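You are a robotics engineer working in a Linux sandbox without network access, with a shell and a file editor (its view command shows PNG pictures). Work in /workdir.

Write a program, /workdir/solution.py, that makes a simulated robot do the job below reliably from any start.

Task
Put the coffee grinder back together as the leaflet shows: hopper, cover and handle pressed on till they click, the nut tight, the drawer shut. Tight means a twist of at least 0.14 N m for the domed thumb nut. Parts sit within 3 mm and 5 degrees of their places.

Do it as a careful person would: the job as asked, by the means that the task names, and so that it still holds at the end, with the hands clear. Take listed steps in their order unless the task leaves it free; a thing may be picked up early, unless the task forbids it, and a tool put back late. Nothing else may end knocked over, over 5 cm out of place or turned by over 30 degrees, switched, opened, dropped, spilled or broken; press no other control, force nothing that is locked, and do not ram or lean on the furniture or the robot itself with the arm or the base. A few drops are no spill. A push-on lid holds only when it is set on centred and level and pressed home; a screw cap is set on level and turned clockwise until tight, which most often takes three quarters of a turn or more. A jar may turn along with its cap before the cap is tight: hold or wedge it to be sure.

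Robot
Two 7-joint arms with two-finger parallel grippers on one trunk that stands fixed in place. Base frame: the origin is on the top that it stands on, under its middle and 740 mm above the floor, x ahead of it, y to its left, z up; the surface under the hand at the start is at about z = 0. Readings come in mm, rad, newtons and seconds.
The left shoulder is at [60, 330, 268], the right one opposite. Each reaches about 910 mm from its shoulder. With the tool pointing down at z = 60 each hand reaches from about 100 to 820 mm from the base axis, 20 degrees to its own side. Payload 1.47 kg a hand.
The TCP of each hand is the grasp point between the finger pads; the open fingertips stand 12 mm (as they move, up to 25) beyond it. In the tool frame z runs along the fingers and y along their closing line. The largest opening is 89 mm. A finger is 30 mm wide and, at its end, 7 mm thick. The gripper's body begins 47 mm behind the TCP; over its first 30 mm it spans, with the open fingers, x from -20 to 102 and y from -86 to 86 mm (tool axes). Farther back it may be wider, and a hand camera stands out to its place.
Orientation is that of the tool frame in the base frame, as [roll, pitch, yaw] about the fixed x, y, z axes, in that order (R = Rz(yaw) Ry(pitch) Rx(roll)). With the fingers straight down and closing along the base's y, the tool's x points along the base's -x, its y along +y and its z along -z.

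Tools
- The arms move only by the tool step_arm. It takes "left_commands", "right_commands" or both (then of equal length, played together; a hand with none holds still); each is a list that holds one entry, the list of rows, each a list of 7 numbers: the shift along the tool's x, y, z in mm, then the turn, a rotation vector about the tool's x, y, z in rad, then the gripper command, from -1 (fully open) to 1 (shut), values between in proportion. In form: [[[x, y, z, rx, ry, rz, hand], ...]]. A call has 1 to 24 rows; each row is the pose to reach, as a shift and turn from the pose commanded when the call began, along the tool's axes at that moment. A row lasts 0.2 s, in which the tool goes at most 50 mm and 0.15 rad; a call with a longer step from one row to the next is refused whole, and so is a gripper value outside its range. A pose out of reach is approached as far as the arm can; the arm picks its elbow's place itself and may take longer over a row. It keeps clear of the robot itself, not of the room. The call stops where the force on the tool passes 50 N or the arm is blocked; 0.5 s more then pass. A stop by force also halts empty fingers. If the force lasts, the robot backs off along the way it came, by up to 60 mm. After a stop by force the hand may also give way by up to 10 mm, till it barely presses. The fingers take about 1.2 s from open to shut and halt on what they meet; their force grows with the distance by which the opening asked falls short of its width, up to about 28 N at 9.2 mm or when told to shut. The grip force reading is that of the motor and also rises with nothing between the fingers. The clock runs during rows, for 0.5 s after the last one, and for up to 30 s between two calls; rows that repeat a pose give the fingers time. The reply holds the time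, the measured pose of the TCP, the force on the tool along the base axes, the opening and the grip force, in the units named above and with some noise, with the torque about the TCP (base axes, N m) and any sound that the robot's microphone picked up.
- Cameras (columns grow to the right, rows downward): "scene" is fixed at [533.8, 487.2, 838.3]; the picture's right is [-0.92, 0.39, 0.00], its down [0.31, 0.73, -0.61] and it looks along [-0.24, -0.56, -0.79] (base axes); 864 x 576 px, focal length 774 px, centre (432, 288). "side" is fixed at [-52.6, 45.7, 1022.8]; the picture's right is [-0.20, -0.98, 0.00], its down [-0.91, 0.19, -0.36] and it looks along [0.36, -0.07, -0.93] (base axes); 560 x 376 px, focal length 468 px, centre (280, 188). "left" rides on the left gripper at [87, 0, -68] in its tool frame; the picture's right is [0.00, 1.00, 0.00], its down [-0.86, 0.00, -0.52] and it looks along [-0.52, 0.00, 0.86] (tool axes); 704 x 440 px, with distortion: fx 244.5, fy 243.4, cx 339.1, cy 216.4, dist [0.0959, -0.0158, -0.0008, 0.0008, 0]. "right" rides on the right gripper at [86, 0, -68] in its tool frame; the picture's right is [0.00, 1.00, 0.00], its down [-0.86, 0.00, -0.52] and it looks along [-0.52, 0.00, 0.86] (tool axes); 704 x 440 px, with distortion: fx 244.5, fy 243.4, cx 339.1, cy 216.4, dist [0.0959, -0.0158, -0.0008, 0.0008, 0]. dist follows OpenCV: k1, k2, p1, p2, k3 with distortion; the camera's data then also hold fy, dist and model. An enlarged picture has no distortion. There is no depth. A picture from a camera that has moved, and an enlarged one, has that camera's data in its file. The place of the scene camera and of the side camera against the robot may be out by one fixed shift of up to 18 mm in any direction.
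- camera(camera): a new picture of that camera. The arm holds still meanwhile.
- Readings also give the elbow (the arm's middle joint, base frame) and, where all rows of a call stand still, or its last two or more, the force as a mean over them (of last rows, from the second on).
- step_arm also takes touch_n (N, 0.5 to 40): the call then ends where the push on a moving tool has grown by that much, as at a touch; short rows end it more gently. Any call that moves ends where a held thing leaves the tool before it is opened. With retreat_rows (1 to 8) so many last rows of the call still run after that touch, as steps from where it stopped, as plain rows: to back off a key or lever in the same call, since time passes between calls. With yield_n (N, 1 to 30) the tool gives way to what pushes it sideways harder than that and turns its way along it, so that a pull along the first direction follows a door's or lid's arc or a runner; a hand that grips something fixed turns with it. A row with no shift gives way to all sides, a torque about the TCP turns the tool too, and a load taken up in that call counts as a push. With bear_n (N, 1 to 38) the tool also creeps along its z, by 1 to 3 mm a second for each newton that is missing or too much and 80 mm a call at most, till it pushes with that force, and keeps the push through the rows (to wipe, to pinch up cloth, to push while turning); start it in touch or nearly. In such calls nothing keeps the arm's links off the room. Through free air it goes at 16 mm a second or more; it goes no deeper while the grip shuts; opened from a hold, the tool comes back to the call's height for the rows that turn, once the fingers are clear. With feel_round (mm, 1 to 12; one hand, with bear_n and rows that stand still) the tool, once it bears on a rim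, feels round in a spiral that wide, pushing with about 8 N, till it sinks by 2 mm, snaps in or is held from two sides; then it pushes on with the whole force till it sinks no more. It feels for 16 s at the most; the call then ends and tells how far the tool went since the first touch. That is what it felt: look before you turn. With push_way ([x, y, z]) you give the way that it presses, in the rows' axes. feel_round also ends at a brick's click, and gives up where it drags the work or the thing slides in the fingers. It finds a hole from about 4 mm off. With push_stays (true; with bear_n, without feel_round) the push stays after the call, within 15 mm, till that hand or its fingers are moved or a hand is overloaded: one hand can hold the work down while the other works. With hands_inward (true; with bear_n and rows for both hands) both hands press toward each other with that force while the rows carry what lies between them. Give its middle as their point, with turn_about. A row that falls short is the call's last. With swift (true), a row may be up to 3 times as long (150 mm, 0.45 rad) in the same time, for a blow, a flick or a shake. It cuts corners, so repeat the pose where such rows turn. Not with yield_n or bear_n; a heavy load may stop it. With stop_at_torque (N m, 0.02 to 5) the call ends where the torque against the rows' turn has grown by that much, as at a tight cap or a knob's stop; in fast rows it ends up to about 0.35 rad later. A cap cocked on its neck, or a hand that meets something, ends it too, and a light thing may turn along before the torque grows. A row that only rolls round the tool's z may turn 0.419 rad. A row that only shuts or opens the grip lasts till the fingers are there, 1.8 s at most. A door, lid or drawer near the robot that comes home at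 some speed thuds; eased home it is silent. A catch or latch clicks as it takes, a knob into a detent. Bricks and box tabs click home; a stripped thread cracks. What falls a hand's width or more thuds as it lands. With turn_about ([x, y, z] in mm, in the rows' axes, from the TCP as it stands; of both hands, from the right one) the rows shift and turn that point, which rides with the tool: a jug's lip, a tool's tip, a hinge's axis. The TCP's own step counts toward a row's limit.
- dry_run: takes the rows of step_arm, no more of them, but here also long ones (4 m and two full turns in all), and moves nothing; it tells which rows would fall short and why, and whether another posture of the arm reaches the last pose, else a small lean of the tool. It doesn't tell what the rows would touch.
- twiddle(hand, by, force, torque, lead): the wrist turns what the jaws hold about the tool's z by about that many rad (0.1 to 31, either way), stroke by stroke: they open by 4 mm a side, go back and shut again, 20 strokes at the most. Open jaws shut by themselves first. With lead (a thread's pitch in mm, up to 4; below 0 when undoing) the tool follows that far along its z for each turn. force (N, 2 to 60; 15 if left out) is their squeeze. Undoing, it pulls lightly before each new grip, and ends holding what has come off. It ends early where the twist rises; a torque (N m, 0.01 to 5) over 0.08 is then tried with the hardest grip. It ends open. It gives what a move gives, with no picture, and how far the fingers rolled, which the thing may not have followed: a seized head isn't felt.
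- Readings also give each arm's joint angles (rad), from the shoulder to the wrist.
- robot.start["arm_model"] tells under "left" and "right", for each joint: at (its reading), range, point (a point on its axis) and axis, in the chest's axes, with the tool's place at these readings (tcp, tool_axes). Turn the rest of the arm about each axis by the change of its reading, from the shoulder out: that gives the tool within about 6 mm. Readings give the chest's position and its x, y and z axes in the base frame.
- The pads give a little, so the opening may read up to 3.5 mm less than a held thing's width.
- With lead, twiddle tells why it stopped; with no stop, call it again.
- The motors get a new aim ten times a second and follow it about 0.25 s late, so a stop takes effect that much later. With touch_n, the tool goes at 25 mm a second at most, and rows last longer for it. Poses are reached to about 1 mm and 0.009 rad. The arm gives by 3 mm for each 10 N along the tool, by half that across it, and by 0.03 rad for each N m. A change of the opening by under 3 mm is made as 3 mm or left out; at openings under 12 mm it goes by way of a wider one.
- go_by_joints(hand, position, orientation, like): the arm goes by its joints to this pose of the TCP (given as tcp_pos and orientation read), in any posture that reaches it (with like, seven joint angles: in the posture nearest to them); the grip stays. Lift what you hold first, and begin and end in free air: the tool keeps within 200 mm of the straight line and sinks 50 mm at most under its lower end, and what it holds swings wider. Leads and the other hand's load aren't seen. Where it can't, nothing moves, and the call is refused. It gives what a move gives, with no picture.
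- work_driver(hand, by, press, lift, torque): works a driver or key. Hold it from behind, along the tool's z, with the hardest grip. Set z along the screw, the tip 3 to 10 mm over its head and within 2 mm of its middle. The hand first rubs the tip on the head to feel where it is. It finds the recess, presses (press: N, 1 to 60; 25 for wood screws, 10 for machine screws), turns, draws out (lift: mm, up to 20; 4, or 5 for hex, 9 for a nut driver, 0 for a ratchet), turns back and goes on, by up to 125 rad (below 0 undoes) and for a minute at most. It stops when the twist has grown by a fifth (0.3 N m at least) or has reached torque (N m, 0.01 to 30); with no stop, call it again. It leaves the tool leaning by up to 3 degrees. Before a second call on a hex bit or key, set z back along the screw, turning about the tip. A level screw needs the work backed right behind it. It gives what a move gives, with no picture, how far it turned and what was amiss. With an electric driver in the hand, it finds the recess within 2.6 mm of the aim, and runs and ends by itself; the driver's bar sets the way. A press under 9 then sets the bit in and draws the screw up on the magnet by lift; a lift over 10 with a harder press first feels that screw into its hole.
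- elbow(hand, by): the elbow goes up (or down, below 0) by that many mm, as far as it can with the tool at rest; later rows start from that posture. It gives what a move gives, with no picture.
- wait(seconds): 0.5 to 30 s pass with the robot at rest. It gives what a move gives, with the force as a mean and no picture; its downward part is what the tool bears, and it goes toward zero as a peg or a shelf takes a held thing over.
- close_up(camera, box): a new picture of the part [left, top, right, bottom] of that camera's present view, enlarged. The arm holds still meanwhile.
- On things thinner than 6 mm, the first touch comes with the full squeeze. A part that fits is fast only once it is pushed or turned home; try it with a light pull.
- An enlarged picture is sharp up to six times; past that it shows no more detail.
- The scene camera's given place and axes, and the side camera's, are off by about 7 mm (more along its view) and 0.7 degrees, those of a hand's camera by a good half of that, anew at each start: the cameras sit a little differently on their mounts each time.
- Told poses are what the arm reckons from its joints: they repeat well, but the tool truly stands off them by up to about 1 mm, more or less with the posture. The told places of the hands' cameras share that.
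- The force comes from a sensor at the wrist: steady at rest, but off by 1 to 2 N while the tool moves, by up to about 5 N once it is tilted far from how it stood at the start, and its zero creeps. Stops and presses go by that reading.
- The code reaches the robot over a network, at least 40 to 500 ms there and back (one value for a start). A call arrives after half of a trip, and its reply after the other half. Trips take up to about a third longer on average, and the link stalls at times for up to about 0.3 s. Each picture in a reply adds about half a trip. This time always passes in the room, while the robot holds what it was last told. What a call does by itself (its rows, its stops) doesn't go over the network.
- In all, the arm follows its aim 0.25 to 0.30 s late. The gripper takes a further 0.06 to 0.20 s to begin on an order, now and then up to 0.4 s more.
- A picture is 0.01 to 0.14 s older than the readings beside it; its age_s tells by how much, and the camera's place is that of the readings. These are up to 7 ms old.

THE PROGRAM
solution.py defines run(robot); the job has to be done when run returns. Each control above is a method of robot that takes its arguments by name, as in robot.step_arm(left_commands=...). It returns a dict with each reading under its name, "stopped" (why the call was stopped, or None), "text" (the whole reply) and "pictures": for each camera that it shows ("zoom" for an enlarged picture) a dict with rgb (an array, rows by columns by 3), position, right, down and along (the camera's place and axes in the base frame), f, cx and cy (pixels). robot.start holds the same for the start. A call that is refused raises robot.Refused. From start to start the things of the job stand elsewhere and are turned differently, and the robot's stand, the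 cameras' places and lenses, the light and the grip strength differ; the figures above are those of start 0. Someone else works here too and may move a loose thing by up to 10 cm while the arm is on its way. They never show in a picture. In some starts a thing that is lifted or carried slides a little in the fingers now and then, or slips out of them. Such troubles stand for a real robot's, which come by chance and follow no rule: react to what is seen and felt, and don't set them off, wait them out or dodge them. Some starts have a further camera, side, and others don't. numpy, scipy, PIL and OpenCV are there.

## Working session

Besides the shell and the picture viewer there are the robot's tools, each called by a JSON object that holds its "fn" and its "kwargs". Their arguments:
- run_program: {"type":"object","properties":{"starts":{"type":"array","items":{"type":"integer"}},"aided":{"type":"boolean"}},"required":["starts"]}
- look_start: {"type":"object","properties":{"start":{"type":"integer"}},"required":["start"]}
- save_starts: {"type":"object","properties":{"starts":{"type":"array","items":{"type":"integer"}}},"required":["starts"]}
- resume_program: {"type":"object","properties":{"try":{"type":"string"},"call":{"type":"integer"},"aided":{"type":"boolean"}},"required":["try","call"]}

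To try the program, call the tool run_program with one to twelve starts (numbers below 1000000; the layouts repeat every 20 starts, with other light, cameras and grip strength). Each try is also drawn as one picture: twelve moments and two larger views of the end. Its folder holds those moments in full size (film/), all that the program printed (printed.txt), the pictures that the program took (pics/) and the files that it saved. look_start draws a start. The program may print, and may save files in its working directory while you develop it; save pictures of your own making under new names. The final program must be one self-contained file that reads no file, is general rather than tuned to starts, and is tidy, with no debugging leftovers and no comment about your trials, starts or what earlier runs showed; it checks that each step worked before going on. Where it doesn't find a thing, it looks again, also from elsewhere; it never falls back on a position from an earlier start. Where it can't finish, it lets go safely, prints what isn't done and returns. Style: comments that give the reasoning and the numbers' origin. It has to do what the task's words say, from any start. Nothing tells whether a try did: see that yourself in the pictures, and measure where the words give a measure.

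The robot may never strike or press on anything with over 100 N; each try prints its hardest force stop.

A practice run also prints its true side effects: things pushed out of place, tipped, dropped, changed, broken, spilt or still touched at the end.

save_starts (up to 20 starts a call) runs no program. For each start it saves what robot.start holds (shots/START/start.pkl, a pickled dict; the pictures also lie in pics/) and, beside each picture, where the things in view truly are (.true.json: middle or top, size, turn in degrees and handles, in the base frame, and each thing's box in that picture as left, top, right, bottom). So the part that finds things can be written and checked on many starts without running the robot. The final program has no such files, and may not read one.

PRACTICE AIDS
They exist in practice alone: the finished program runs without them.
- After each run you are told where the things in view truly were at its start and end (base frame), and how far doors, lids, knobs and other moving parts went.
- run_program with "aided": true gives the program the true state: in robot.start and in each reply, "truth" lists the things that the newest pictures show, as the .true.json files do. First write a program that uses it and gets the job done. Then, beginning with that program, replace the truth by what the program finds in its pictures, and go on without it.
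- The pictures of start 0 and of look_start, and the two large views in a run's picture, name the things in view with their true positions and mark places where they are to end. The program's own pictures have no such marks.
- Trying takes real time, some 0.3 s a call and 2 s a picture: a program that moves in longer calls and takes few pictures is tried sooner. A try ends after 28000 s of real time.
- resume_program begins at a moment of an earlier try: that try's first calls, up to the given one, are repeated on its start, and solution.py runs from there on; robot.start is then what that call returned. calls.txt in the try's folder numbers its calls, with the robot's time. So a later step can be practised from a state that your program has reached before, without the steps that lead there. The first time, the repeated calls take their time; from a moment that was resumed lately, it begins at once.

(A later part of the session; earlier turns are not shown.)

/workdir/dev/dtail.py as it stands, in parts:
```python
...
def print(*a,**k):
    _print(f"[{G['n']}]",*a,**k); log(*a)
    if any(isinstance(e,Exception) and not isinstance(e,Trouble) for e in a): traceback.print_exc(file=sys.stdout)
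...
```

```bash
cd /workdir; cat dev/p5_parts.py dev/p2_parts.py; cat dev/b.sh dev/final.sh; ls dev; wc -l runs/067_start122/calls.txt; ls runs/067_start122/pics | wc -l
```

```text
# ============================================================================
# How the parts can be gripped, how they can lie, and where they belong
# ============================================================================

class Pinch:
    """Where the pads can close on a part: the middle of the contact, the closing line, the width
    there, and how far below the middle (above it, if negative) the pads may reach to suit its seat.
    Those with a cost of 5 or more are makeshifts, good enough only to move the part."""

    def __init__(self, point, closing, width, past, cost=0.0, leans=np.arange(-15, 16) * 0.2):
        self.point, self.closing = np.array(point, float), np.array(closing, float)
        self.width, self.past, self.cost, self.leans = width, past, cost, leans

    def axes(self, lean):
        """The tool's orientation in the part's frame, leaning about the closing line."""
        T, along = np.eye(4), -Z if abs(self.closing[2]) < 0.5 else X
        T[:3, :3] = np.column_stack([np.cross(self.closing, along), self.closing, along])
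        return T @ turn(lean * Y)


class Grip:
    """The tool's pose in a part's frame when it is shut on a pinch. The contact lies as far inside
    the pads (30 mm wide) as the pinch, the ground (height mm down), the part's own points
    and those of things nearby allow. These get a margin, as their places are less well known."""

    ACROSS, FROM_TIP = np.arange(-14, 14.5, 0.5)[:, None], np.arange(0.5, 13.1, 0.25)

    def __init__(self, pinch, lean, down, height, own, nearby):
        T = pinch.axes(lean)
        inside = np.minimum(self.FROM_TIP, (15 - np.abs(self.ACROSS)) / 1.5) - 0.01 * np.abs(self.ACROSS)
        for way, most in ((down, height - 0.7), (-Z * np.sign(pinch.past), abs(pinch.past))):
            x, y, z = way @ T[:3, :3]
            if z > -0.1:
                corner = 15 * abs(x) + abs(y) * (pinch.width / 2 + 7)
                inside = inside * (corner - self.ACROSS * x + self.FROM_TIP * z <= most)
        for points, margin in ((own, 0), (nearby, 2.5)):
            x, y, z = ((points - pinch.point) @ T[:3, :3]).T
            swept = (np.abs(np.abs(y) - pinch.width / 2 - 7) < 5 + margin) & (np.abs(x) < 34) & (z < 15)
            depth = np.where(np.abs(x[swept] + self.ACROSS) < 16 + margin, z[swept], 20)
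            inside = inside * (self.FROM_TIP <= depth.min(1, keepdims=True, initial=20) - 1)
        i, j = np.unravel_index(inside.argmax(), inside.shape)
        self.pose = shift(pinch.point) @ T @ shift(-self.ACROSS[i, 0], 0, self.FROM_TIP[j] - tip_z(pinch.width))
        self.width, self.gap, self.makeshift = pinch.width, min(pinch.width + 16, WIDEST), pinch.cost >= 5
        self.lean = math.acos(np.clip(-T[2, 2], -1, 1))
        slant = math.acos(np.clip(down @ T[:3, 2], -1, 1))
        self.cost = pinch.cost + 2 * slant + 2 * self.lean + 2 / max(inside[i, j], 1e-6)


def round_pinches(height, width, past, cost=0.0):
    return [Pinch(height * Z, way, width, past, cost) for way in circle(24) @ turn(math.pi / 24 * Z)[:3, :3]]


def flat_pinches(point, way, width, past, cost=0.0):
    return [Pinch(point, s * way, width, past, cost) for s in (1, -1)]


def tipped(*degrees):
    return [(math.sin(math.radians(d)), 0, -math.cos(math.radians(d))) for d in degrees]


class Part:
    """rests: the directions in its own frame that can point down as it lies (from its outline and
    centre of mass), the handiest first. home: its place from the housing, as the leaflet shows."""

    def __init__(self, shape, pinches, rests, home, round=True):
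        self.shape, self.pinches, self.home, self.round = shape, pinches, home, round
        self.rests = [np.array(down) / norm(down) for down in rests]

    def stance(self, rest, grip):
        """Its pose on this rest, over the origin, or None if the grip can't set it down like that.
        Where a fingertip reaches the ground first, a round part may be let go up to 5 mm above it."""
        side = np.cross(Z, grip.pose[:3, 1])
        downs = [rest[2] * Z + s * rest[0] * side for s in (1, -1)] if self.round else [rest]
        down = max(downs, key=lambda d: d @ grip.pose[:3, 2])
        if down @ grip.pose[:3, 2] < 0.5:
            return None
        T = turn(swing(down, -Z)) @ shift(-self.shape.middle)
        T = shift(-apply(T, self.shape.cloud)[:, 2].min() * Z) @ T
        lowest = min(hand_points(T @ grip.pose, min(gap, WIDEST))[:, 2].min() for gap in (grip.width, grip.width + 12))
        short = max(0.5 - lowest, 0)
        return shift(short * Z) @ T if short < (5 if self.round else 0.2) else None


CRANK_WAY = turn(-math.pi / 2 * Z)  # the leaflet shows the crank on the drawer's right
SPINDLE_TIP = 152.3

# In the order of size, in which they are searched for.
PARTS = {
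    # The hopper is too wide for the jaws; a pad's corner fits the inside of its rim.
    "hopper": Part(HOPPER, [Pinch(44.5 * way + 39 * Z, s * way, 3.1, 4.4, 0, (0.5, -0.5, 0.8, -0.8))
                            for way in circle(24) for s in (1, -1)] + round_pinches(4.75, 61.4, -4, 4),
                   tipped(0, 65, 180), shift(0, 0, 95)),
    # Let go at 50 degrees, an overturned cover settles on its underside.
    "cover": Part(COVER, round_pinches(31, 25, 5) + round_pinches(2.6, 84.6, -2, 6),
                  tipped(0, 50, 140, 180), shift(0, 0, 131)),
    # Where there is no room to span the drawer, it is first moved by one of its walls.
    "drawer": Part(DRAWER, flat_pinches((20, 0, 22), Y, 69, 13) + flat_pinches((40, 0, 22), Y, 69, 13, 2)
                   + flat_pinches((20, 0, 17.5), Z, 35, 50, 5) + flat_pinches((90.85, 0, 24), X, 4.3, 13, 5)
                   + flat_pinches((40, 32.65, 24), Y, 3.7, 13, 5) + flat_pinches((40, -32.65, 24), Y, 3.7, 13, 5),
                   [-Z, X, (0.06, 1, 0), (0.06, -1, 0), (0.03, 0, 1)], shift(-52, 0, 10), round=False),
    "spindle": Part(SPINDLE, round_pinches(116, 7.9, 12) + round_pinches(70, 7.9, 12, 3),
                    tipped(94), shift(0, 0, 53) @ CRANK_WAY),
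    "ring": Part(RING, round_pinches(27, 52.2, 2.5) + round_pinches(27, 52.2, 15, 3),
                 tipped(0, 74, 180), shift(0, 0, 73)),
    # Pinched along its length, at an upper corner of its hub, a crank on its side can be stood up.
    "crank": Part(CRANK, flat_pinches((0, 0, 7), Y, 20.2, 5) + flat_pinches((30, 0, 3.5), Y, 12, 2.8, 1.5)
                  + flat_pinches((0, 0, 11.5), X, 20.2, 11, 3) + flat_pinches((CRANK_PIN, 0, 18), X, 5.8, 50, 7)
                  + flat_pinches((0, 6.8, 11), X, 20.2, 10.3, 5) + flat_pinches((0, -6.8, 11), X, 20.2, 10.3, 5)
                  + flat_pinches((0, 0, 7.1), Z, 14.2, 50, 5) + flat_pinches((30, 0, 3.5), Z, 7, 50, 5),
                  [-Z, (0.06, 1, 0), (0.06, -1, 0), (-0.12, 0, 1)], shift(0, 0, 180.2) @ CRANK_WAY, round=False),
    "collar": Part(COLLAR, round_pinches(4.1, 29.7, 3.1), tipped(0, 90), shift(0, 0, 168)),
    "handle": Part(HANDLE, round_pinches(23, 29, 10), tipped(0, 76, 116, 168),
                   CRANK_WAY @ shift(CRANK_PIN, 0, 187.2)),
    "washer": Part(WASHER, round_pinches(2, 22.1, 1.3), tipped(0), shift(0, 0, 176.2)),
    "nut": Part(NUT, round_pinches(6, 21.6, 4), tipped(0, 90, 115, 174), shift(0, 0, 194.4)),
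}

# ----------------------------------------------------------------------------
# The grinder's parts, measured in enlarged pictures. Each has its origin in
# the middle of its underside, z up as it is built in.
# ----------------------------------------------------------------------------

# The drawer's opening faces -x.
HOUSING = Shape([Box((-61.6, 61.6), (-61.6, 61.6), (0, 9.4)), Box((-59, 59), (-59, 59), (85.1, 95)),
                 Box((-52, 52), (36.6, 52), (9.4, 85.1)), Box((-52, 52), (-52, -36.6), (9.4, 85.1)),
                 Box((-52, 52), (-36.6, 36.6), (45, 85.1)), Box((44, 52), (-36.6, 36.6), (9.4, 45))],
                step=4, marks=[ring_mark(21.2, 95)])
# It slides in along +x; the origin lies under the back of its front panel.
DRAWER = Shape([Box((0, 93), (-34.5, 34.5), (0.4, 4.6)), Box((88.7, 93), (-34.5, 34.5), (0.4, 34.7)),
                Box((0, 93), (30.8, 34.5), (0.4, 34.7)), Box((0, 93), (-34.5, -30.8), (0.4, 34.7)),
                Box((-5.7, 0), (-39.4, 39.4), (0, 38.4)),
                Lathe([(0, 0), (5, 0), (7.9, 11), (7.9, 14), (5, 17.7), (0, 17.7)],
                      shift(-5.7, 0, 18.5) @ turn(-math.pi / 2 * Y))],
               step=3, marks=[[(0, 30.8, 4.6), (88.7, 30.8, 4.6), (88.7, -30.8, 4.6), (0, -30.8, 4.6)]])
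RING = Shape([Lathe([(14.7, 0), (19.4, 0), (20.5, 2), (20.5, 22), (26.1, 22), (26.1, 32), (18.6, 32),
                     (14.7, 27.6)])])
SPINDLE = Shape([Lathe([(0, 0), (2.5, 0), (2.5, 8), (8, 8), (13.5, 20), (6, 50), (3.95, 50), (3.95, 128.8),
                        (0, 128.8)]),
                 Box((-2.75, 2.75), (-2.75, 2.75), (128.8, 141)),
                 Lathe([(0, 141), (2.45, 141), (2.45, 151), (1.6, 152.3), (0, 152.3)])], step=1.5)
HOPPER = Shape([Lathe([(28, 0), (30.7, 0), (30.7, 9.5), (39.9, 20.5), (45.4, 33.2), (46.1, 34), (46.1, 43.1),
                       (43, 43.1), (43, 35), (37.2, 21.7), (28, 10.6)])], step=3)
COVER = Shape([Lathe([(4.5, 0), (42.3, 0), (42.3, 5.3), (46.3, 5.3), (41.8, 12), (29.8, 19.5), (13.3, 23.9),
                      (12.1, 37), (4.5, 37)])], step=2.5)
COLLAR = Shape([Lathe([(4.5, 0), (14.85, 0), (14.85, 8.2), (4.5, 8.2)])], step=1.2)
WASHER = Shape([Lathe([(4.8, 0), (11.05, 0), (11.05, 4), (4.8, 4)])], step=1.2)
# The origin lies under the square hole; the arm runs along +x to the handle's pin.
CRANK_PIN = 76.3
CRANK = Shape([Box((-10.1, 10.1), (-10.1, 10.1), (0, 14.2)), Box((10.1, 84.3), (-6, 6), (0, 7)),
               Lathe([(0, 7), (2.9, 7), (2.9, 22.5), (1.9, 24), (0, 24)], shift(CRANK_PIN, 0, 0))],
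              step=1.5, marks=[square_mark(3.13, 14.2), square_mark(3.13, 0)])
NUT = Shape([Lathe([(2.6, 0), (10.8, 0), (10.8, 11.9), (7.9, 18.1), (0, 19), (0, 12), (2.6, 12)])], step=1.2)
HANDLE = Shape([Lathe([(3, 0), (9, 0), (14, 19), (14.5, 25), (11, 32), (0, 34.3), (0, 17), (3, 17)])],
               step=1.5)

# What is fixed to the work board, from the housing's place: the battens round the housing, the
# spindle's holder, and the rests for the crank, the washer and the collar.
BATTENS = [Box(*sides, (0, 6.3)) for s in (1, -1) for sides in itertools.permutations([(63 * s, 73.2 * s), (-45, 45)])]
HOLDER = 55, -125
FIXTURES = Shape(BATTENS + [Lathe([(14.7, 0), (19.5, 0), (19.5, 31), (14.7, 31)], shift(*HOLDER, 0))]
                 + [Box((-59, -35), (y - 4, y + 4), (0, 8)) for y in (-125, -195)]
                 + [Box((-10.5, 0.5), (-205, -185), (0, 8)), Box((47.5, 62.5), (-207, -183), (0, 6))], step=3)

# ----------------------------------------------------------------------------
# The gripper in its tool frame, from the data sheet and from side views
# ----------------------------------------------------------------------------

WIDEST = 89.0
PALM = [Box((-26, 26), (-52, 52), (-90, -47)), Box((-40, 38), (-53, 53), (-185, -90)),
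        Box((-64, -38), (-19, 19), (-119, -78)),                # the box on its back
        Box((68, 104), (-14, 14), (-88, -48)), Box((30, 80), (-8, 8), (-124, -82))]  # camera, strut


def tip_z(gap):
    """How far the fingertips stand beyond the TCP: they ride on links of 55 mm."""
    return math.sqrt(55 ** 2 - (gap / 2 - 8.6) ** 2) - 30


def fingers(gap):
    """Boxes round the two pads, then round their backs and links."""
    y, z = gap / 2, tip_z(gap)
    one = [(15, y, y + 6.5, z - 38, z), (9, y + 6, y + 13, z - 40, z - 7),
           (15, min(y + 2, 18), y + 17, -47, z - 35), (8, y + 10, y + 30, -70, z - 42),
           (8, y + 30, y + 52 - 10 * gap / WIDEST, -80, z - 55)]
    return [Box((-x, x), (s * y0, s * y1), (z0, z1)) for x, y0, y1, z0, z1 in one for s in (1, -1)]

#!/bin/bash
# b.sh [resume-checkpoint|-] [last step]
cd /workdir; r=${1:--}; [ "$r" = - ] && r=None || r="'$r'"
(cat dev/p[1-7]*.py dev/dtail.py; echo "RESUME=$r; LAST=${2:-99}") > solution.py; python3 -m pyflakes solution.py 2>/dev/null; python3 -c "exec(open('solution.py').read())"
#!/bin/bash
cd /workdir; cat dev/p0_doc.txt dev/p[1-7]*.py > solution.py; python3 -c "exec(open('solution.py').read())"; awk 'length>120{print FILENAME": "FNR": "length}' solution.py; wc -l solution.py; md5sum solution.py
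005_start15.pkl
006_start12.pkl
b.sh
b34.pkl
base.py
cal0.py
dtail.py
dv.py
e1.py
e10.py
e11.py
e12.py
e13.py
e14.py
e15.py
e16.py
e17.py
e18.py
e19.py
e2.py
e3.py
e4.py
e5.py
e6.py
e7.py
e8.py
e9.py
ecommon.py
final.sh
final_v1.py
final_v2.py
lint.py
m13.pkl
meas.py
mk.sh
mock.py
mockall.sh
mocklib.py
mont.py
old
p0_doc.txt
p1_geometry.py
p2_parts.py
p3_vision.py
p4_motion.py
p4b_search.py
p5_parts.py
p6_handling.py
p7_job.py
parkstub.sh
sh.sh
t1.py
t10.py
t11.py
t12.py
t13.py
t14.py
t15.py
t16.py
t17.py
t18.py
t19.py
t2.py
t20.py
t21.py
t22.py
t23.py
t24.py
t25.py
t26.py
t27.py
t28.py
t29.py
t3.py
t30.py
t31.py
t32.py
t33.py
t34.py
t35.py
t35o.py
t36.py
t37.py
t38.py
t39.py
t4.py
t40.py
t41.py
t42.py
t43.py
t44.py
t45.py
t46.py
t47.py
t48.py
t49.py
t5.py
t50.py
t51.py
t52.py
t53.py
t54.py
t55.py
t56.py
t57.py
t58.py
t59.py
t6.py
t7.py
t8.py
t9.py
t_pinch.py
v1
x1.py
x2.py
1024 runs/067_start122/calls.txt
632
```

```bash
cd /workdir; cat dev/dtail.py; grep -n "" runs/067_start122/calls.txt | sed -n '255,420p' | cut -c1-170
```

```text
# ---- dev only
import pickle, time, os, sys, traceback
np.set_printoptions(suppress=True,precision=2,linewidth=200)
def desc(T): return f"{T[:3,3].round(1)} y{math.degrees(yaw_of(T)):.1f} t{math.degrees(tilt_of(T)):.1f}"
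BYNAME={n:p.shape for n,p in PARTS.items()}; BYNAME.update(fixtures=FIXTURES,housing=HOUSING,runway=Job.RUNWAY)
NAME={id(s):n for n,s in BYNAME.items()}
TRUE={'grounds drawer':'drawer','burr ring':'ring','burr spindle':'spindle','knurled collar':'collar','fibre washer':'washer','grinder crank':'crank','bean hopper':'hopper','hopper cover':'cover','domed thumb nut':'nut','crank handle':'handle','grinder housing':'housing'}
def packed(v): return dict(scale=v.scale,jpg=cv2.imencode('.jpg',v.rgb,[1,97])[1],focal=v.focal,centre=v.centre,tool=v.tool,gap=2*(v.fingers[0].lo[1]+2),told=v.mount.told,true=v.mount.true)
def draw(view,items,w=520,gamma=0.75):
    im=np.ascontiguousarray(view.rgb[:,:,::-1]); im=(255*(im/255.)**gamma).astype(np.uint8)
    k=w/im.shape[1]; im=cv2.resize(im,None,fx=k,fy=k,interpolation=cv2.INTER_AREA)
    for n,(shape,T) in enumerate(items):
        P,_=shape.edges(apply(inv(T),view.camera[:3,3])); P=apply(T,P); P=P[view.shows(P)]
        for u in (view.project(P)+0.5)*k-0.5: cv2.circle(im,(int(u[0]*8),int(u[1]*8)),7,[(0,255,0),(255,0,255),(255,255,0)][n%3],-1,cv2.LINE_AA,3)
    return im
G=dict(n=0,t=0,truth={},t0=time.time(),job=None,views=[],show=0)
_print=print
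def print(*a,**k):
    _print(f"[{G['n']}]",*a,**k); log(*a)
    if any(isinstance(e,Exception) and not isinstance(e,Trouble) for e in a): traceback.print_exc(file=sys.stdout)
def log(*a):
    with open('log.txt','a') as f: _print(f"[{G['n']} {G['t']:.0f}s]",*a,file=f)
    if a and a[0] in('NOT DONE','FINISHED','TOO SLOW'): _print(*a)
class Proxy:
    def __init__(s,robot,start): s._r=robot; s.start=start; s.Refused=robot.Refused
    def __getattr__(s,k):
        f=getattr(s._r,k)
        def g(**kw):
            try: r=f(**kw)
            except s.Refused as e: log('REFUSED',k,str(e)[:200]); raise
            G['n']+=1; G['t']=r.get('time',G['t']); G.setdefault('s0',G['t']); real=time.time()-G['t0']
            if real>9000: log('TOO SLOW',real); raise SystemExit
            for t in r.get('truth') or []:
                if t['name'] in TRUE: G['truth'][TRUE[t['name']]]=(G['n'],t)
            if r.get('heard'): log('HEARD',r['heard'])
            if r.get('stopped') and 'as much as was asked' not in r['stopped']: log('STOP',k,r['stopped'][:160])
            if k=='twiddle': log('twiddle',r.get('fingers rolled'),r.get('strokes'),r['left_tcp_pos'],r['left_ft_force'],r['left_torque'],r['left_finger_gap'],r['left_joint angles'][6],'R',r['right_ft_force'],'')
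            if k=='twiddle': peek(s)
            return r
        return g
def peek(robot):
    if 'truth' in robot.start or G['truth']:
        robot.camera(camera='scene'); log('  peek',' | '.join(n+' '+tr(n)[5:] for n in('housing','hopper','cover','spindle','crank','nut','handle')))
def tr(name):
    if name in G['truth'] and G['truth'][name][0]>G['n']-12:
        t=G['truth'][name][1]; return f"TRUE {t['centre']} y{t.get('yaw')} t{t.get('tilt',0)}"
    return ''
_fit=fit
def fit(shape,T,views,freedom,reach,others=(),finest=3.0):
    M=_fit(shape,T,views,freedom,reach,others,finest); T2,s=M.pose,M.support; who=sys._getframe(1).f_code.co_name
    if who=='fit_freely': who=sys._getframe(2).f_code.co_name
    if who not in('matches','<genexpr>'):
        n=NAME[id(shape)]; d=apply(T2,shape.middle)-apply(T,shape.middle)
        log(' fit',who,n,f'{s:.2f} e{M.evidence:.0f}',apply(T2,shape.middle).round(1),f'y{math.degrees(yaw_of(T2)):.1f} t{math.degrees(tilt_of(T2)):.1f}','moved',d.round(1),f'{math.degrees(norm(rotvec(inv(T)@T2))):.1f}deg',tr(n))
        if views and (who!='calibrate' or reach==14) and who!='levelled':
            G['show']+=1; cv2.imwrite(f"show_{G['n']:04d}_{G['show']:03d}_{n}.jpg",np.hstack([draw(v,[(shape,T2)]) for v in views[:3]]))
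            pickle.dump(dict(views=[packed(v) for v in views],name=n,T=T,T2=T2,freedom=freedom,reach=reach,others=[(NAME[id(s)],P) for s,P in others],bench=G['job'].room.bench),open(f"show_{G['n']:04d}_{G['show']:03d}_{n}.pkl",'wb'))
    return M
def hook(cls,name,before=None,after=None):
    f=getattr(cls,name)
    def g(self,*a,**k):
        if before: before(self,*a,**k)
        r=f(self,*a,**k)
        if after: after(self,r,*a,**k)
        return r
    setattr(cls,name,g)
hook(Handling,'matches',after=lambda s,r,sv,n,th: log(' matches',n,th,' '.join(f'({m.support:.2f} e{m.evidence:.0f} {apply(m.pose,PARTS[n].shape.middle).round()} t{math.degrees(tilt_of(m.pose)):.0f})' for m in r[:3])))
hook(Handling,'survey',after=lambda s,r,c: pickle.dump(dict(views=[packed(v) for v in r.views],centres=c,others={n:P for n,(_,P) in s.things.items()},bench=s.room.bench),open(f"survey_{G['n']:04d}.pkl",'wb')))
hook(Handling,'pick',before=lambda s,n,g: log('pick',n,f'lean {g.lean:.2f} cost {g.cost:.1f} gap {g.gap:.0f} w {g.width}',g.pose[:3,3]),after=lambda s,r,n,g: log(' gap',s.hand.gap))
hook(Handling,'put_down',before=lambda s,g: log('put_down',desc(g)))
hook(Handling,'check_load',after=lambda s,r: log(' load',desc(s.held[1].pose@s.hand.load[1]),s.hand.gap,tr(s.held[0])))
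hook(Handling,'feed',after=lambda s,r,a,b,*x,**k: log(' fed',s.held[0],((s.hand.T@s.hand.load[1])[:3,3]-b[:3,3]).round(1)))
hook(Hand,'random_route',after=lambda s,r,*a: log(' random route',s.side,r and len(r)))
hook(Hand,'resting_force',after=lambda s,r: log('  force',s.T[:3,3].round(1),r))
hook(Hand,'line',after=lambda s,r,*a,**k: k.get('rest')==2 and log('  push',s.T[:3,3].round(1),s.force))
hook(Job,'calibrate',after=lambda s,r: log('mount',desc(inv(s.hand.mount.told)@s.hand.mount.true)))
hook(Job,'see_spindle',after=lambda s,r: log('spindle tip',s.spindle_tip()-s.on_axis(205.3),desc(s.pose('spindle')),tr('spindle')))
hook(Job,'free_crank',after=lambda s,r: peek(s.robot))
hook(Job,'press',after=lambda s,r,*a,**k: peek(s.robot))
hook(Job,'aim_crank',after=lambda s,r,*a: peek(s.robot))
hook(Job,'pinch_handle',after=lambda s,r,*a: peek(s.robot))
hook(Hand,'set_gap',after=lambda s,r,g,give_way=None: give_way and log('  pinch',g,s.gap,s.T[:3,3].round(1),s.T[:3,1],s.force,s.robot.wait(seconds=0.5)['left_grip_force']))
def save(job,tag):
    job.robot.wait(seconds=0.5); h=job.hand
    pickle.dump(dict(start=job.robot.start,call=G['n'],things={n:(NAME[id(s)],T) for n,(s,T) in job.things.items()},bench=job.room.bench,true=h.mount.true,asked=(h.asked_gap,job.helper.asked_gap),
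        extra={k:v for k,v in job.__dict__.items() if k in('last_seen','handle_clicked','seated')},clicks=job.room.clicks),open(f'ck_{tag}.pkl','wb'))
    log('CHECKPOINT',tag,f"real {time.time()-G['t0']:.0f} cpu {time.process_time():.0f}")
def restore(robot,path):
    d=pickle.load(open('/workdir/runs/'+path,'rb')); G['n']=d['call']
    job=Job(Proxy(robot,d['start'])); h=job.hand; h.read(robot.start); job.helper.read(robot.start)
    job.things.update({n:(BYNAME[s],T) for n,(s,T) in d['things'].items()}); job.room.bench=d['bench']
    h.mount.true=d['true']; h.asked_gap,job.helper.asked_gap=d['asked']; job.__dict__.update(d['extra']); job.seated=set(d['extra'].get('seated') or d['extra'].get('built_in',set())|{'spindle'}); job.room.clicks=d.get('clicks',len(d['extra'].get('clicked',())))
    return job
def run(robot):
    job=G['job']=restore(robot,RESUME) if RESUME else Job(Proxy(robot,robot.start))
    first=int(RESUME.split('ck_')[1][:-4])+1 if RESUME else 0
    for i,(name,step) in enumerate(job.steps()):
        if first<=i<=LAST:
            log('=====',name)
            if not job.attempt(step): log('NOT DONE',name); return
            save(job,i)
    log('FINISHED')
def _swing(s,r,q):
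    if norm(s.chain.links(q)-s.chain.links(s.q)).max()>20: log('  swing off',s.side,round(norm(s.chain.links(q)-s.chain.links(s.q)).max()),q,s.q,s.clearance(s.obstacles(),q),s.clearance(s.obstacles(),s.q))
hook(Hand,'swing_to',after=_swing)
255:255 454.5 s go_by_joints
256:256 454.7 s close_up
257:257 456.9 s go_by_joints
258:258 457.1 s close_up
259:259 459.0 s go_by_joints
260:260 459.1 s close_up
261:261 460.7 s go_by_joints
262:262 462.1 s go_by_joints
263:263 462.2 s close_up
264:264 465.0 s go_by_joints
265:265 467.2 s go_by_joints
266:266 468.8 s go_by_joints
267:267 469.0 s close_up
268:268 471.2 s go_by_joints
269:269 473.0 s go_by_joints
270:270 474.7 s go_by_joints
271:271 476.6 s go_by_joints
272:272 476.8 s close_up
273:273 479.5 s go_by_joints
274:274 479.6 s close_up
275:275 481.5 s go_by_joints
276:276 483.1 s go_by_joints
277:277 483.3 s close_up
278:278 484.7 s go_by_joints
279:279 484.9 s close_up
280:280 487.7 s go_by_joints
281:281 487.9 s close_up
282:282 490.6 s go_by_joints
283:283 493.2 s go_by_joints
284:284 493.4 s close_up
285:285 495.1 s go_by_joints
286:286 495.3 s close_up
287:287 498.8 s go_by_joints
288:288 498.9 s close_up
289:289 501.8 s go_by_joints
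290:290 502.0 s close_up
291:291 503.8 s go_by_joints
292:292 504.0 s close_up
293:293 508.1 s go_by_joints
294:294 508.3 s close_up
295:295 510.0 s go_by_joints
296:296 511.5 s go_by_joints
297:297 511.7 s close_up
298:298 544.0 s go_by_joints
299:299 545.4 s go_by_joints
300:300 545.5 s close_up
301:301 546.9 s go_by_joints
302:302 550.4 s go_by_joints
303:303 550.5 s close_up
304:304 553.8 s go_by_joints
305:305 553.9 s close_up
306:306 561.1 s go_by_joints
307:307 561.3 s close_up
308:308 565.1 s go_by_joints
309:309 565.3 s close_up
310:310 568.7 s go_by_joints
311:311 568.9 s close_up
312:312 575.3 s step_arm
313:313 576.3 s step_arm
314:314 577.5 s go_by_joints
315:315 581.1 s go_by_joints
316:316 583.0 s go_by_joints
317:317 583.1 s close_up
318:318 584.3 s step_arm
319:319 585.5 s step_arm
320:320 586.6 s step_arm
321:321 587.7 s step_arm
322:322 590.5 s step_arm
323:323 591.6 s step_arm
324:324 592.7 s step_arm
325:325 594.6 s step_arm
326:326 595.7 s step_arm
327:327 597.2 s step_arm
328:328 598.3 s step_arm
329:329 598.5 s close_up
330:330 600.3 s step_arm
331:331 601.9 s go_by_joints
332:332 603.4 s go_by_joints
333:333 603.6 s close_up
334:334 604.9 s wait
335:335 606.2 s step_arm
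336:336 607.3 s step_arm
337:337 608.4 s step_arm
338:338 609.5 s step_arm
339:339 615.0 s step_arm
340:340 618.0 s step_arm
341:341 619.2 s wait
342:342 620.5 s step_arm
343:343 621.6 s step_arm
344:344 622.7 s step_arm
345:345 623.8 s step_arm
346:346 624.9 s step_arm
347:347 626.6 s step_arm
348:348 627.8 s wait
349:349 629.3 s step_arm
350:350 630.4 s wait
351:351 631.5 s step_arm
352:352 632.6 s step_arm
353:353 633.7 s step_arm
354:354 634.8 s step_arm
355:355 635.9 s step_arm
356:356 637.7 s step_arm
357:357 638.9 s wait
358:358 640.0 s step_arm
359:359 641.1 s step_arm
360:360 642.2 s step_arm
361:361 643.3 s step_arm
362:362 644.4 s step_arm
363:363 646.1 s step_arm
364:364 647.3 s wait
365:365 648.4 s step_arm
366:366 649.5 s step_arm
367:367 650.6 s step_arm
368:368 651.8 s step_arm
369:369 652.9 s step_arm
370:370 654.6 s step_arm
371:371 655.8 s wait
372:372 656.9 s step_arm
373:373 658.0 s step_arm
374:374 659.1 s step_arm
375:375 660.1 s step_arm
376:376 661.3 s step_arm
377:377 663.0 s step_arm
378:378 664.2 s wait
379:379 665.3 s step_arm
380:380 666.6 s step_arm
381:381 668.3 s step_arm
382:382 669.5 s wait
383:383 670.6 s step_arm
384:384 671.9 s step_arm
385:385 673.0 s step_arm
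386:386 674.1 s step_arm
387:387 675.2 s step_arm
388:388 676.9 s step_arm
389:389 678.1 s wait
390:390 679.2 s step_arm
391:391 680.5 s step_arm
392:392 681.6 s step_arm
393:393 682.7 s step_arm
394:394 683.7 s step_arm
395:395 685.5 s step_arm
396:396 686.7 s wait
397:397 687.8 s step_arm
398:398 689.1 s step_arm
399:399 690.3 s step_arm
400:400 691.4 s step_arm
401:401 692.5 s step_arm
402:402 694.1 s step_arm
403:403 695.3 s wait
404:404 696.4 s step_arm
405:405 697.7 s step_arm
406:406 698.8 s step_arm
407:407 699.8 s step_arm
408:408 700.9 s step_arm
409:409 702.7 s step_arm
410:410 703.9 s wait
411:411 705.0 s step_arm
412:412 706.2 s step_arm
413:413 707.3 s step_arm
414:414 708.4 s step_arm
415:415 709.5 s step_arm
416:416 711.3 s step_arm
417:417 712.5 s wait
418:418 713.5 s step_arm
419:419 715.0 s step_arm
420:420 716.1 s step_arm
```

```bash
cd /workdir; ls runs/067_start122/pics | grep -E "^(2[0-9][0-9]|3[0-4][0-9])_" | grep -v json | tr '\n' ' '; echo; sed -n '420,520p' runs/067_start122/calls.txt | awk '{printf "%s:%s:%s  ",$1,$2,$4}'; echo; sed -n '195,256p' runs/067_start122/calls.txt | awk '{printf "%s:%s:%s  ",$1,$2,$4}'; ls runs/067_start122/pics | tail -5
```

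```text
200_zoom.png 202_zoom.png 205_zoom.png 207_zoom.png 209_zoom.png 211_zoom.png 213_zoom.png 216_zoom.png 221_zoom.png 234_zoom.png 239_zoom.png 269_zoom.png 271_zoom.png 274_zoom.png 276_zoom.png 278_zoom.png 280_zoom.png 282_zoom.png 284_zoom.png 288_zoom.png 290_zoom.png 292_zoom.png 294_zoom.png 296_zoom.png 299_zoom.png 304_zoom.png 309_zoom.png 311_zoom.png 314_zoom.png 316_zoom.png 318_zoom.png 322_zoom.png 324_zoom.png 326_zoom.png 328_zoom.png 330_zoom.png 332_zoom.png 335_zoom.png 339_zoom.png 342_zoom.png 344_zoom.png 346_zoom.png 348_zoom.png 
420:716.1:step_arm  421:717.2:step_arm  422:718.3:step_arm  423:720.1:step_arm  424:721.3:wait  425:722.4:step_arm  426:723.7:step_arm  427:724.8:step_arm  428:725.9:step_arm  429:727.0:step_arm  430:728.7:step_arm  431:729.9:wait  432:731.0:step_arm  433:732.4:step_arm  434:733.4:step_arm  435:734.5:step_arm  436:735.6:step_arm  437:737.4:step_arm  438:738.6:wait  439:739.7:step_arm  440:741.6:step_arm  441:743.4:step_arm  442:745.1:step_arm  443:753.4:go_by_joints  444:753.6:close_up  445:757.3:go_by_joints  446:757.5:close_up  447:763.5:step_arm  448:769.0:step_arm  449:769.9:step_arm  450:770.1:close_up  451:773.9:go_by_joints  452:774.0:close_up  453:776.8:go_by_joints  454:777.0:close_up  455:778.5:go_by_joints  456:780.5:go_by_joints  457:782.5:go_by_joints  458:782.6:close_up  459:784.6:go_by_joints  460:784.8:close_up  461:787.9:go_by_joints  462:789.2:step_arm  463:790.3:step_arm  464:792.0:step_arm  465:793.7:step_arm  466:796.7:go_by_joints  467:797.8:go_by_joints  468:798.0:close_up  469:801.6:go_by_joints  470:801.8:close_up  471:804.8:go_by_joints  472:805.0:close_up  473:808.6:go_by_joints  474:808.8:close_up  475:810.5:go_by_joints  476:811.8:go_by_joints  477:811.9:close_up  478:814.7:go_by_joints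  479:817.2:go_by_joints  480:817.4:close_up  481:820.9:go_by_joints  482:821.0:close_up  483:824.5:go_by_joints  484:824.7:close_up  485:827.4:go_by_joints  486:827.6:close_up  487:829.6:go_by_joints  488:829.8:close_up  489:831.4:go_by_joints  490:832.7:go_by_joints  491:832.9:close_up  492:834.3:go_by_joints  493:836.4:go_by_joints  494:838.5:go_by_joints  495:838.7:close_up  496:841.5:go_by_joints  497:841.7:close_up  498:845.5:go_by_joints  499:845.7:close_up  500:847.8:go_by_joints  501:849.6:go_by_joints  502:849.8:close_up  503:851.7:go_by_joints  504:851.9:close_up  505:854.8:go_by_joints  506:855.0:close_up  507:857.2:go_by_joints  508:859.0:go_by_joints  509:859.2:close_up  510:861.7:go_by_joints  511:863.0:go_by_joints  512:863.2:close_up  513:866.7:go_by_joints  514:866.9:close_up  515:870.5:go_by_joints  516:870.7:close_up  517:872.5:go_by_joints  518:872.7:close_up  519:876.8:go_by_joints  520:877.0:close_up  
195:357.9:step_arm  196:359.0:step_arm  197:360.1:step_arm  198:361.2:step_arm  199:362.3:step_arm  200:364.3:step_arm  201:365.4:step_arm  202:365.6:close_up  203:367.5:step_arm  204:369.3:go_by_joints  205:370.8:go_by_joints  206:371.8:go_by_joints  207:372.1:close_up  208:373.4:wait  209:374.6:step_arm  210:375.7:step_arm  211:376.8:step_arm  212:377.9:step_arm  213:380.4:step_arm  214:381.6:wait  215:382.9:step_arm  216:384.1:wait  217:385.2:step_arm  218:386.3:step_arm  219:387.4:step_arm  220:388.5:step_arm  221:389.6:step_arm  222:391.0:step_arm  223:392.2:wait  224:393.3:step_arm  225:394.4:step_arm  226:395.5:step_arm  227:396.6:step_arm  228:397.7:step_arm  229:403.2:step_arm  230:404.7:step_arm  231:406.0:step_arm  232:407.1:step_arm  233:408.8:step_arm  234:410.6:go_by_joints  235:410.7:close_up  236:413.8:go_by_joints  237:414.0:close_up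  238:419.1:go_by_joints  239:419.3:close_up  240:427.0:go_by_joints  241:427.1:close_up  242:430.5:go_by_joints  243:430.7:close_up  244:433.6:go_by_joints  245:433.7:close_up  246:436.4:go_by_joints  247:436.5:close_up  248:440.3:go_by_joints  249:440.5:close_up  250:442.4:go_by_joints  251:444.2:go_by_joints  252:444.4:close_up  253:450.4:go_by_joints  254:450.5:close_up  255:454.5:go_by_joints  256:454.7:close_up  994_zoom.png
996_zoom.json
996_zoom.png
998_zoom.json
998_zoom.png
```

```bash
cd /workdir; python3 - <<'E'
import glob,os,cv2,numpy as np,re
fs=sorted(glob.glob('runs/067_start122/pics/*_zoom.png'),key=lambda f:int(os.path.basename(f).split('_')[0]))
calls=[l.split() for l in open('runs/067_start122/calls.txt')]
cu=[c for c in calls if c[-1]=='close_up']
print(len(fs),len(cu))
sel=[(f,c) for f,c in zip(fs,cu) if 200<=int(c[0])<=247 or 300<=int(c[0])<=335 or 443<=int(c[0])<=452]
ims=[]
for f,c in sel:
    im=cv2.imread(f); im=cv2.resize(im,(352,220),interpolation=cv2.INTER_AREA); cv2.putText(im,c[0]+' '+os.path.basename(f)[:4],(3,16),0,0.55,(0,255,255),2); ims.append(im)
while len(ims)%4: ims.append(np.zeros_like(ims[0]))
cv2.imwrite('/tmp/m122.png',np.vstack([np.hstack(ims[i:i+4]) for i in range(0,len(ims),4)]))
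print(len(sel))
E
```

```text
312 312
22
```

View /tmp/m122.png

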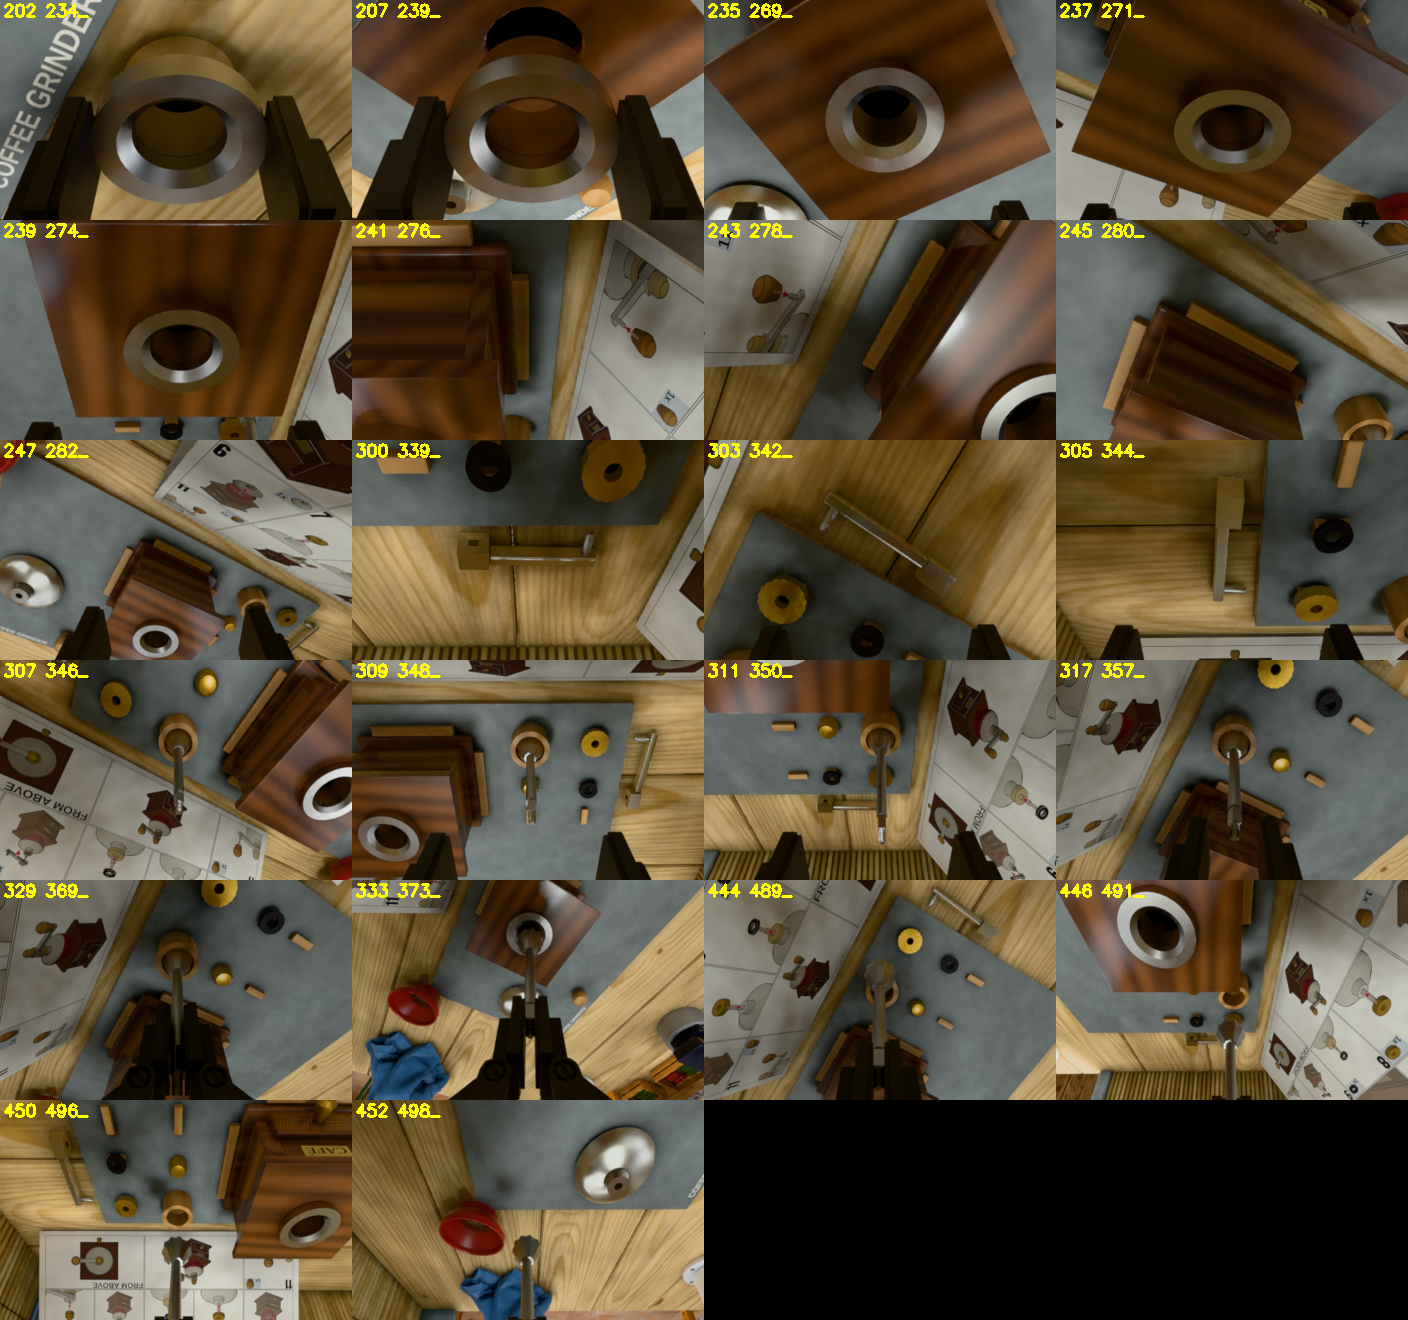

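```bash
cd /workdir; python3 - <<'E'
import cv2,numpy as np
ims=[cv2.imread(f'runs/067_start122/pics/{n}_zoom.png') for n in (357,369,373,489)]
print([i.shape for i in ims])
ims=[cv2.resize(i,(800,500)) for i in ims]
ims=[(255*(i/255.)**0.6).astype(np.uint8) for i in ims]
cv2.imwrite('/tmp/m122b.png',np.vstack([np.hstack(ims[:2]),np.hstack(ims[2:])]))
E
cat dev/p3_vision.py | sed -n 1,226p
```

```text
[(442, 704, 3), (442, 704, 3), (442, 704, 3), (442, 704, 3)]

# ============================================================================
# Pictures, and fitting a shape's edges to them
# ============================================================================

def frame_of(picture):
    u, _, v = np.linalg.svd(np.column_stack([picture[k] for k in ("right", "down", "along")]))
    T = shift(picture["position"])
    T[:3, :3] = u @ v
    return T


class Mount:
    """Where the hand camera sits in the tool frame: as told, and as it truly does."""

    def __init__(self, told):
        self.told, self.true = told, told


def clearness(gx, gy, nx, ny):
    """How clearly (0 to 1) colour gradients show an edge with this normal, and their size along it.
    A gradient of 0.025 a pixel, about that of the bench's wood grain, counts half."""
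    across = norm(gx * nx + gy * ny)
    return np.maximum(across - 1.5 * norm(gy * nx - gx * ny), 0) / (across + 0.025), across


class View:
    """An enlarged picture of the hand camera (these have no distortion), aimed at a point."""

    known = ()  # ends of the lines in the picture whose edges are left out

    def __init__(self, picture, mount, gap, aim):
        self.rgb, self.mount = picture["rgb"], mount
        self.focal = np.array([picture["f"], picture.get("fy", picture["f"])])
        self.centre = np.array([picture["cx"], picture["cy"]]) - 0.5
        self.size = np.array(self.rgb.shape[1::-1])
        self.tool = frame_of(picture) @ inv(mount.told)
        self.fingers = [Box(*zip(b.lo - 2, b.hi + 2)) for b in fingers(gap) + PALM[:1]]
        self.slopes = {}
        self.scale = self.pixels_per_mm(aim)

    @property
    def camera(self):
        return self.tool @ self.mount.true

    def project(self, P, camera=None):
        P = apply(inv(self.camera if camera is None else camera), P)
        return P[..., :2] / np.maximum(P[..., 2:], 1) * self.focal + self.centre

    def shows(self, P, others=()):
        """Which points are in the picture and not behind the fingers or other (shape, pose)s."""
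        u = self.project(P)
        seen = np.all((u > 2) & (u < self.size - 3), 1)
        eye = self.camera[:3, 3]
        for solid, T in [(box, self.tool) for box in self.fingers] + list(others):
            seen[seen] = ~solid.hides(apply(inv(T), P[seen]), apply(inv(T), eye))
        return seen

    def pixels_per_mm(self, point):
        C = self.camera
        return self.focal[0] / max((point - C[:3, 3]) @ C[:3, 2], 20)

    def brightness(self, P):
        """That of each point, as a share of the picture's median."""
        u, v = np.clip(np.round(self.project(P)).astype(int), 0, self.size - 1).T
        return self.rgb[v, u].mean(1) / max(np.median(self.rgb[::8, ::8].mean(2)), 1)

    def without(self, things):
        """The same view, blind to edges that run within 2.5 mm of those of these (shape, pose)s."""
        view = copy.copy(self)
        view.slopes, view.known = {}, []
        for shape, T in things:
            P, tangent = shape.edges(apply(inv(T), self.camera[:3, 3]))
            seen = self.shows(apply(T, P), [thing for thing in things if thing[0] is not shape])
            view.known += zip(*(self.project(apply(T, P + s * shape.step * tangent)[seen]) for s in (-0.5, 0.5)))
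        return view

    def slope(self, level):
        """Colour gradients, halved in size level times. Logarithms make them independent of the
        light; colour counts double against brightness, so that shadows count for less."""
        if level not in self.slopes:
            image = np.log(self.rgb.astype(np.float32) + 20)
            grey = image.mean(2, keepdims=True)
            image = grey + 2 * (image - grey)
            for _ in range(level):
                image = cv2.pyrDown(image)
            image = cv2.GaussianBlur(image, (0, 0), 0.8 if level else 1.1)
            gx, gy = (cv2.Sobel(image, -1, *d, scale=1 / 8) for d in ((1, 0), (0, 1)))
            if self.known:
                normals, size = np.zeros((*image.shape[:2], 2), np.float32), 2 ** level
                for a, b in self.known:
                    cv2.line(normals, np.round(a / size).astype(int), np.round(b / size).astype(int),
                             (b - a)[::-1] * [1, -1] / norm(b - a), round(5 * self.scale / size) + 2)
                nx, ny = normals[..., :1], normals[..., 1:]
                across = gx * nx + gy * ny
                gx, gy = gx - across * nx, gy - across * ny
            self.slopes[level] = gx, gy
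        return self.slopes[level]

    def edge_strength(self, u, normal, offsets, level):
        """How clearly (0 to 1) an edge runs across each normal, at each offset along it."""
        at = ((u[:, None] + normal[:, None] * offsets[:, None]) / 2 ** level).astype(np.float32)
        gx, gy = (cv2.remap(g, at, None, cv2.INTER_LINEAR) for g in self.slope(level))
        return clearness(gx, gy, normal[:, 0, None, None], normal[:, 1, None, None])


class Contour:
    """A shape's visible edge points in some views, with the edges that the pictures show
    within reach (mm) on either side of them."""

    SAMPLES = 41

    def __init__(self, shape, T, views, reach, others):
        self.reach = reach
        self.offsets = np.linspace(-reach, reach, self.SAMPLES)
        self.pivot = apply(T, shape.middle)
        tables = []
        for i, view in enumerate(views):
            C = view.camera
            P, tangent = shape.edges(apply(inv(T), C[:3, 3]))
            P, tangent = apply(T, P), tangent @ T[:3, :3].T
            seen = view.shows(P, others)
            P, tangent = P[seen], tangent[seen]
            if len(P) < 5:
                continue
            u = view.project(P)
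            along = view.project(P + 0.1 * tangent) - u
            normal = along[:, ::-1] * [1, -1] / norm(along)[:, None]
            scale = view.pixels_per_mm(self.pivot)
            # How far (mm) each point moves along its normal as it moves along the base's axes,
            # as the part turns about its middle, and as the camera shifts and turns on its mount.
            way = np.column_stack([((view.project(P + 0.1 * a) - u) * normal).sum(1)
                                   for a in (X, Y, Z)]) / (0.1 * scale)
            moves = np.hstack([way, np.cross(P - self.pivot, way),
                               -way @ C[:3, :3], -np.cross(P - C[:3, 3], way) @ C[:3, :3]])
            level = int(np.clip(math.log2(scale * max(reach / 16, 0.22)) + 0.5, 0, 3))
            # The arm stands off its reading by up to 1 mm, so each of several views may shift a little.
            slack = np.zeros((len(P), 2 * len(views)))
            slack[:, 2 * i:2 * i + 2] = normal * 0.5 * (len(views) > 1)
            # Neighbouring points share their errors: a view counts like 30 independent ones.
            tables.append((moves, slack, np.full(len(P), 30 / len(P)),
                           *view.edge_strength(u, normal, self.offsets * scale, level)))
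        self.count = sum(len(t[0]) for t in tables)
        if self.count:
            self.moves, self.slack, self.share, self.strength, self.slope = map(np.concatenate, zip(*tables))

    def peaks(self):
        """The offset and clearness of each sample that is the crest of an edge."""
        a, b, c = self.slope[:, :-2], self.slope[:, 1:-1], self.slope[:, 2:]
        crest = (b > a) & (b >= c)
        between_samples = np.where(crest, (a - c) / np.minimum(2 * (a - 2 * b + c), -1e-9), 0)
        step = self.offsets[1] - self.offsets[0]
        return self.offsets[1:-1] + between_samples * step, self.strength[:, 1:-1] * crest

    def sweep(self, freedom, rng):
        """The best of many random moves, drawn ever closer round the best so far. The columns of
        freedom are the likely moves, one standard deviation each."""
        pick = slice(None, None, self.count // 350 + 1)
        step = self.offsets[1] - self.offsets[0]
        moves = (self.moves[pick] @ freedom / step).astype(np.float32)
        table = self.strength[pick] - self.strength[pick].mean(1, keepdims=True)
        table[:, [0, -1]] = 0
        rows = np.arange(len(table)) * self.SAMPLES
        best = np.zeros((1, freedom.shape[1]))
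        for spread, blur in ((1.0, 2.0), (0.45, 1.3), (0.2, 0.8), (0.08, 0.5)):
            smooth = cv2.GaussianBlur(table, (13, 1), blur).ravel()
            tries = best[rng.integers(len(best), size=2500)]
            tries = np.vstack([best, tries + spread * rng.standard_normal(tries.shape)])
            at = np.clip(tries.astype(np.float32) @ moves.T + self.SAMPLES / 2, 0, self.SAMPLES - 1)
            merit = smooth[at.astype(int) + rows].mean(1) - 0.002 * (tries ** 2).sum(1)
            best = tries[np.argsort(-merit)[:25]]
        return freedom @ best[0]

    def settle(self, freedom):
        """Least squares on the nearest crests, with an ever narrower reach. Gives the move and its
        support: the mean clearness of the edges on the contour, less that of those beside it."""
        offsets, clear = self.peaks()
        A = np.hstack([self.moves @ freedom, self.slack])
        x = np.zeros(A.shape[1])

        def near(width, beside=0.0):
            return clear * np.exp(-0.5 * (((offsets - (A @ x)[:, None]) / self.reach - beside) / width) ** 2)

        for width in (0.3, 0.25, 0.2, 0.15, 0.12, 0.1, 0.1):
            weight = near(width)
            total = weight.sum(1)
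            aim = (weight * offsets).sum(1) / (total + 1e-9)
            w = self.share * total / (total + 0.15)
            x = np.linalg.solve(A.T @ (A * w[:, None]) + 0.1 * np.eye(len(x)), A.T @ (w * aim))
        on, *off = (near(0.11, beside).max(1).mean() for beside in (0, -0.6, -0.4, 0.4, 0.6))
        return freedom @ x[:freedom.shape[1]], on - np.mean(off)


def freedom_of(shifts=(), turns=(), mount=(0, 0)):
    """Columns of likely moves: shifts and turns of the part (base frame), and of the camera."""
    columns = [np.r_[v, np.zeros(9)] for v in shifts] + [np.r_[0, 0, 0, v, np.zeros(6)] for v in turns]
    columns += [np.eye(12)[6 + i] * mount[i // 3] for i in range(6) if mount[i // 3]]
    return np.array(columns).T


class Match:
    """A fitted pose. Its support is about 0 for a chance fit. Its evidence also grows with the length
    of edge that is explained, which tells a part from itself turned over."""

    def __init__(self, pose, support=0.0, count=0):
        self.pose, self.support, self.evidence = pose, support, count * (support - 0.1)


def fit(shape, T, views, freedom, reach, others=(), finest=3.0):
    """Moves the pose T (and the camera's mount, if it is free) till the shape's edges lie on
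    those of the pictures, looking for them first within reach and at last within finest mm."""
    rng = np.random.default_rng(0)
    first = reach
    while True:
        contour = Contour(shape, T, views, reach, others)
        if contour.count < 20:
            return Match(T)
        if reach > finest:
            move = contour.sweep(freedom * reach / first, rng)
        else:
            move, support = contour.settle(freedom)
        T = shift(move[:3]) @ about(contour.pivot, move[3:6]) @ T
        views[0].mount.true = views[0].mount.true @ shift(move[6:9]) @ turn(move[9:])
        if reach <= finest:
            return Match(T, support, contour.count)
        reach = max(reach / 2.2, finest)
```

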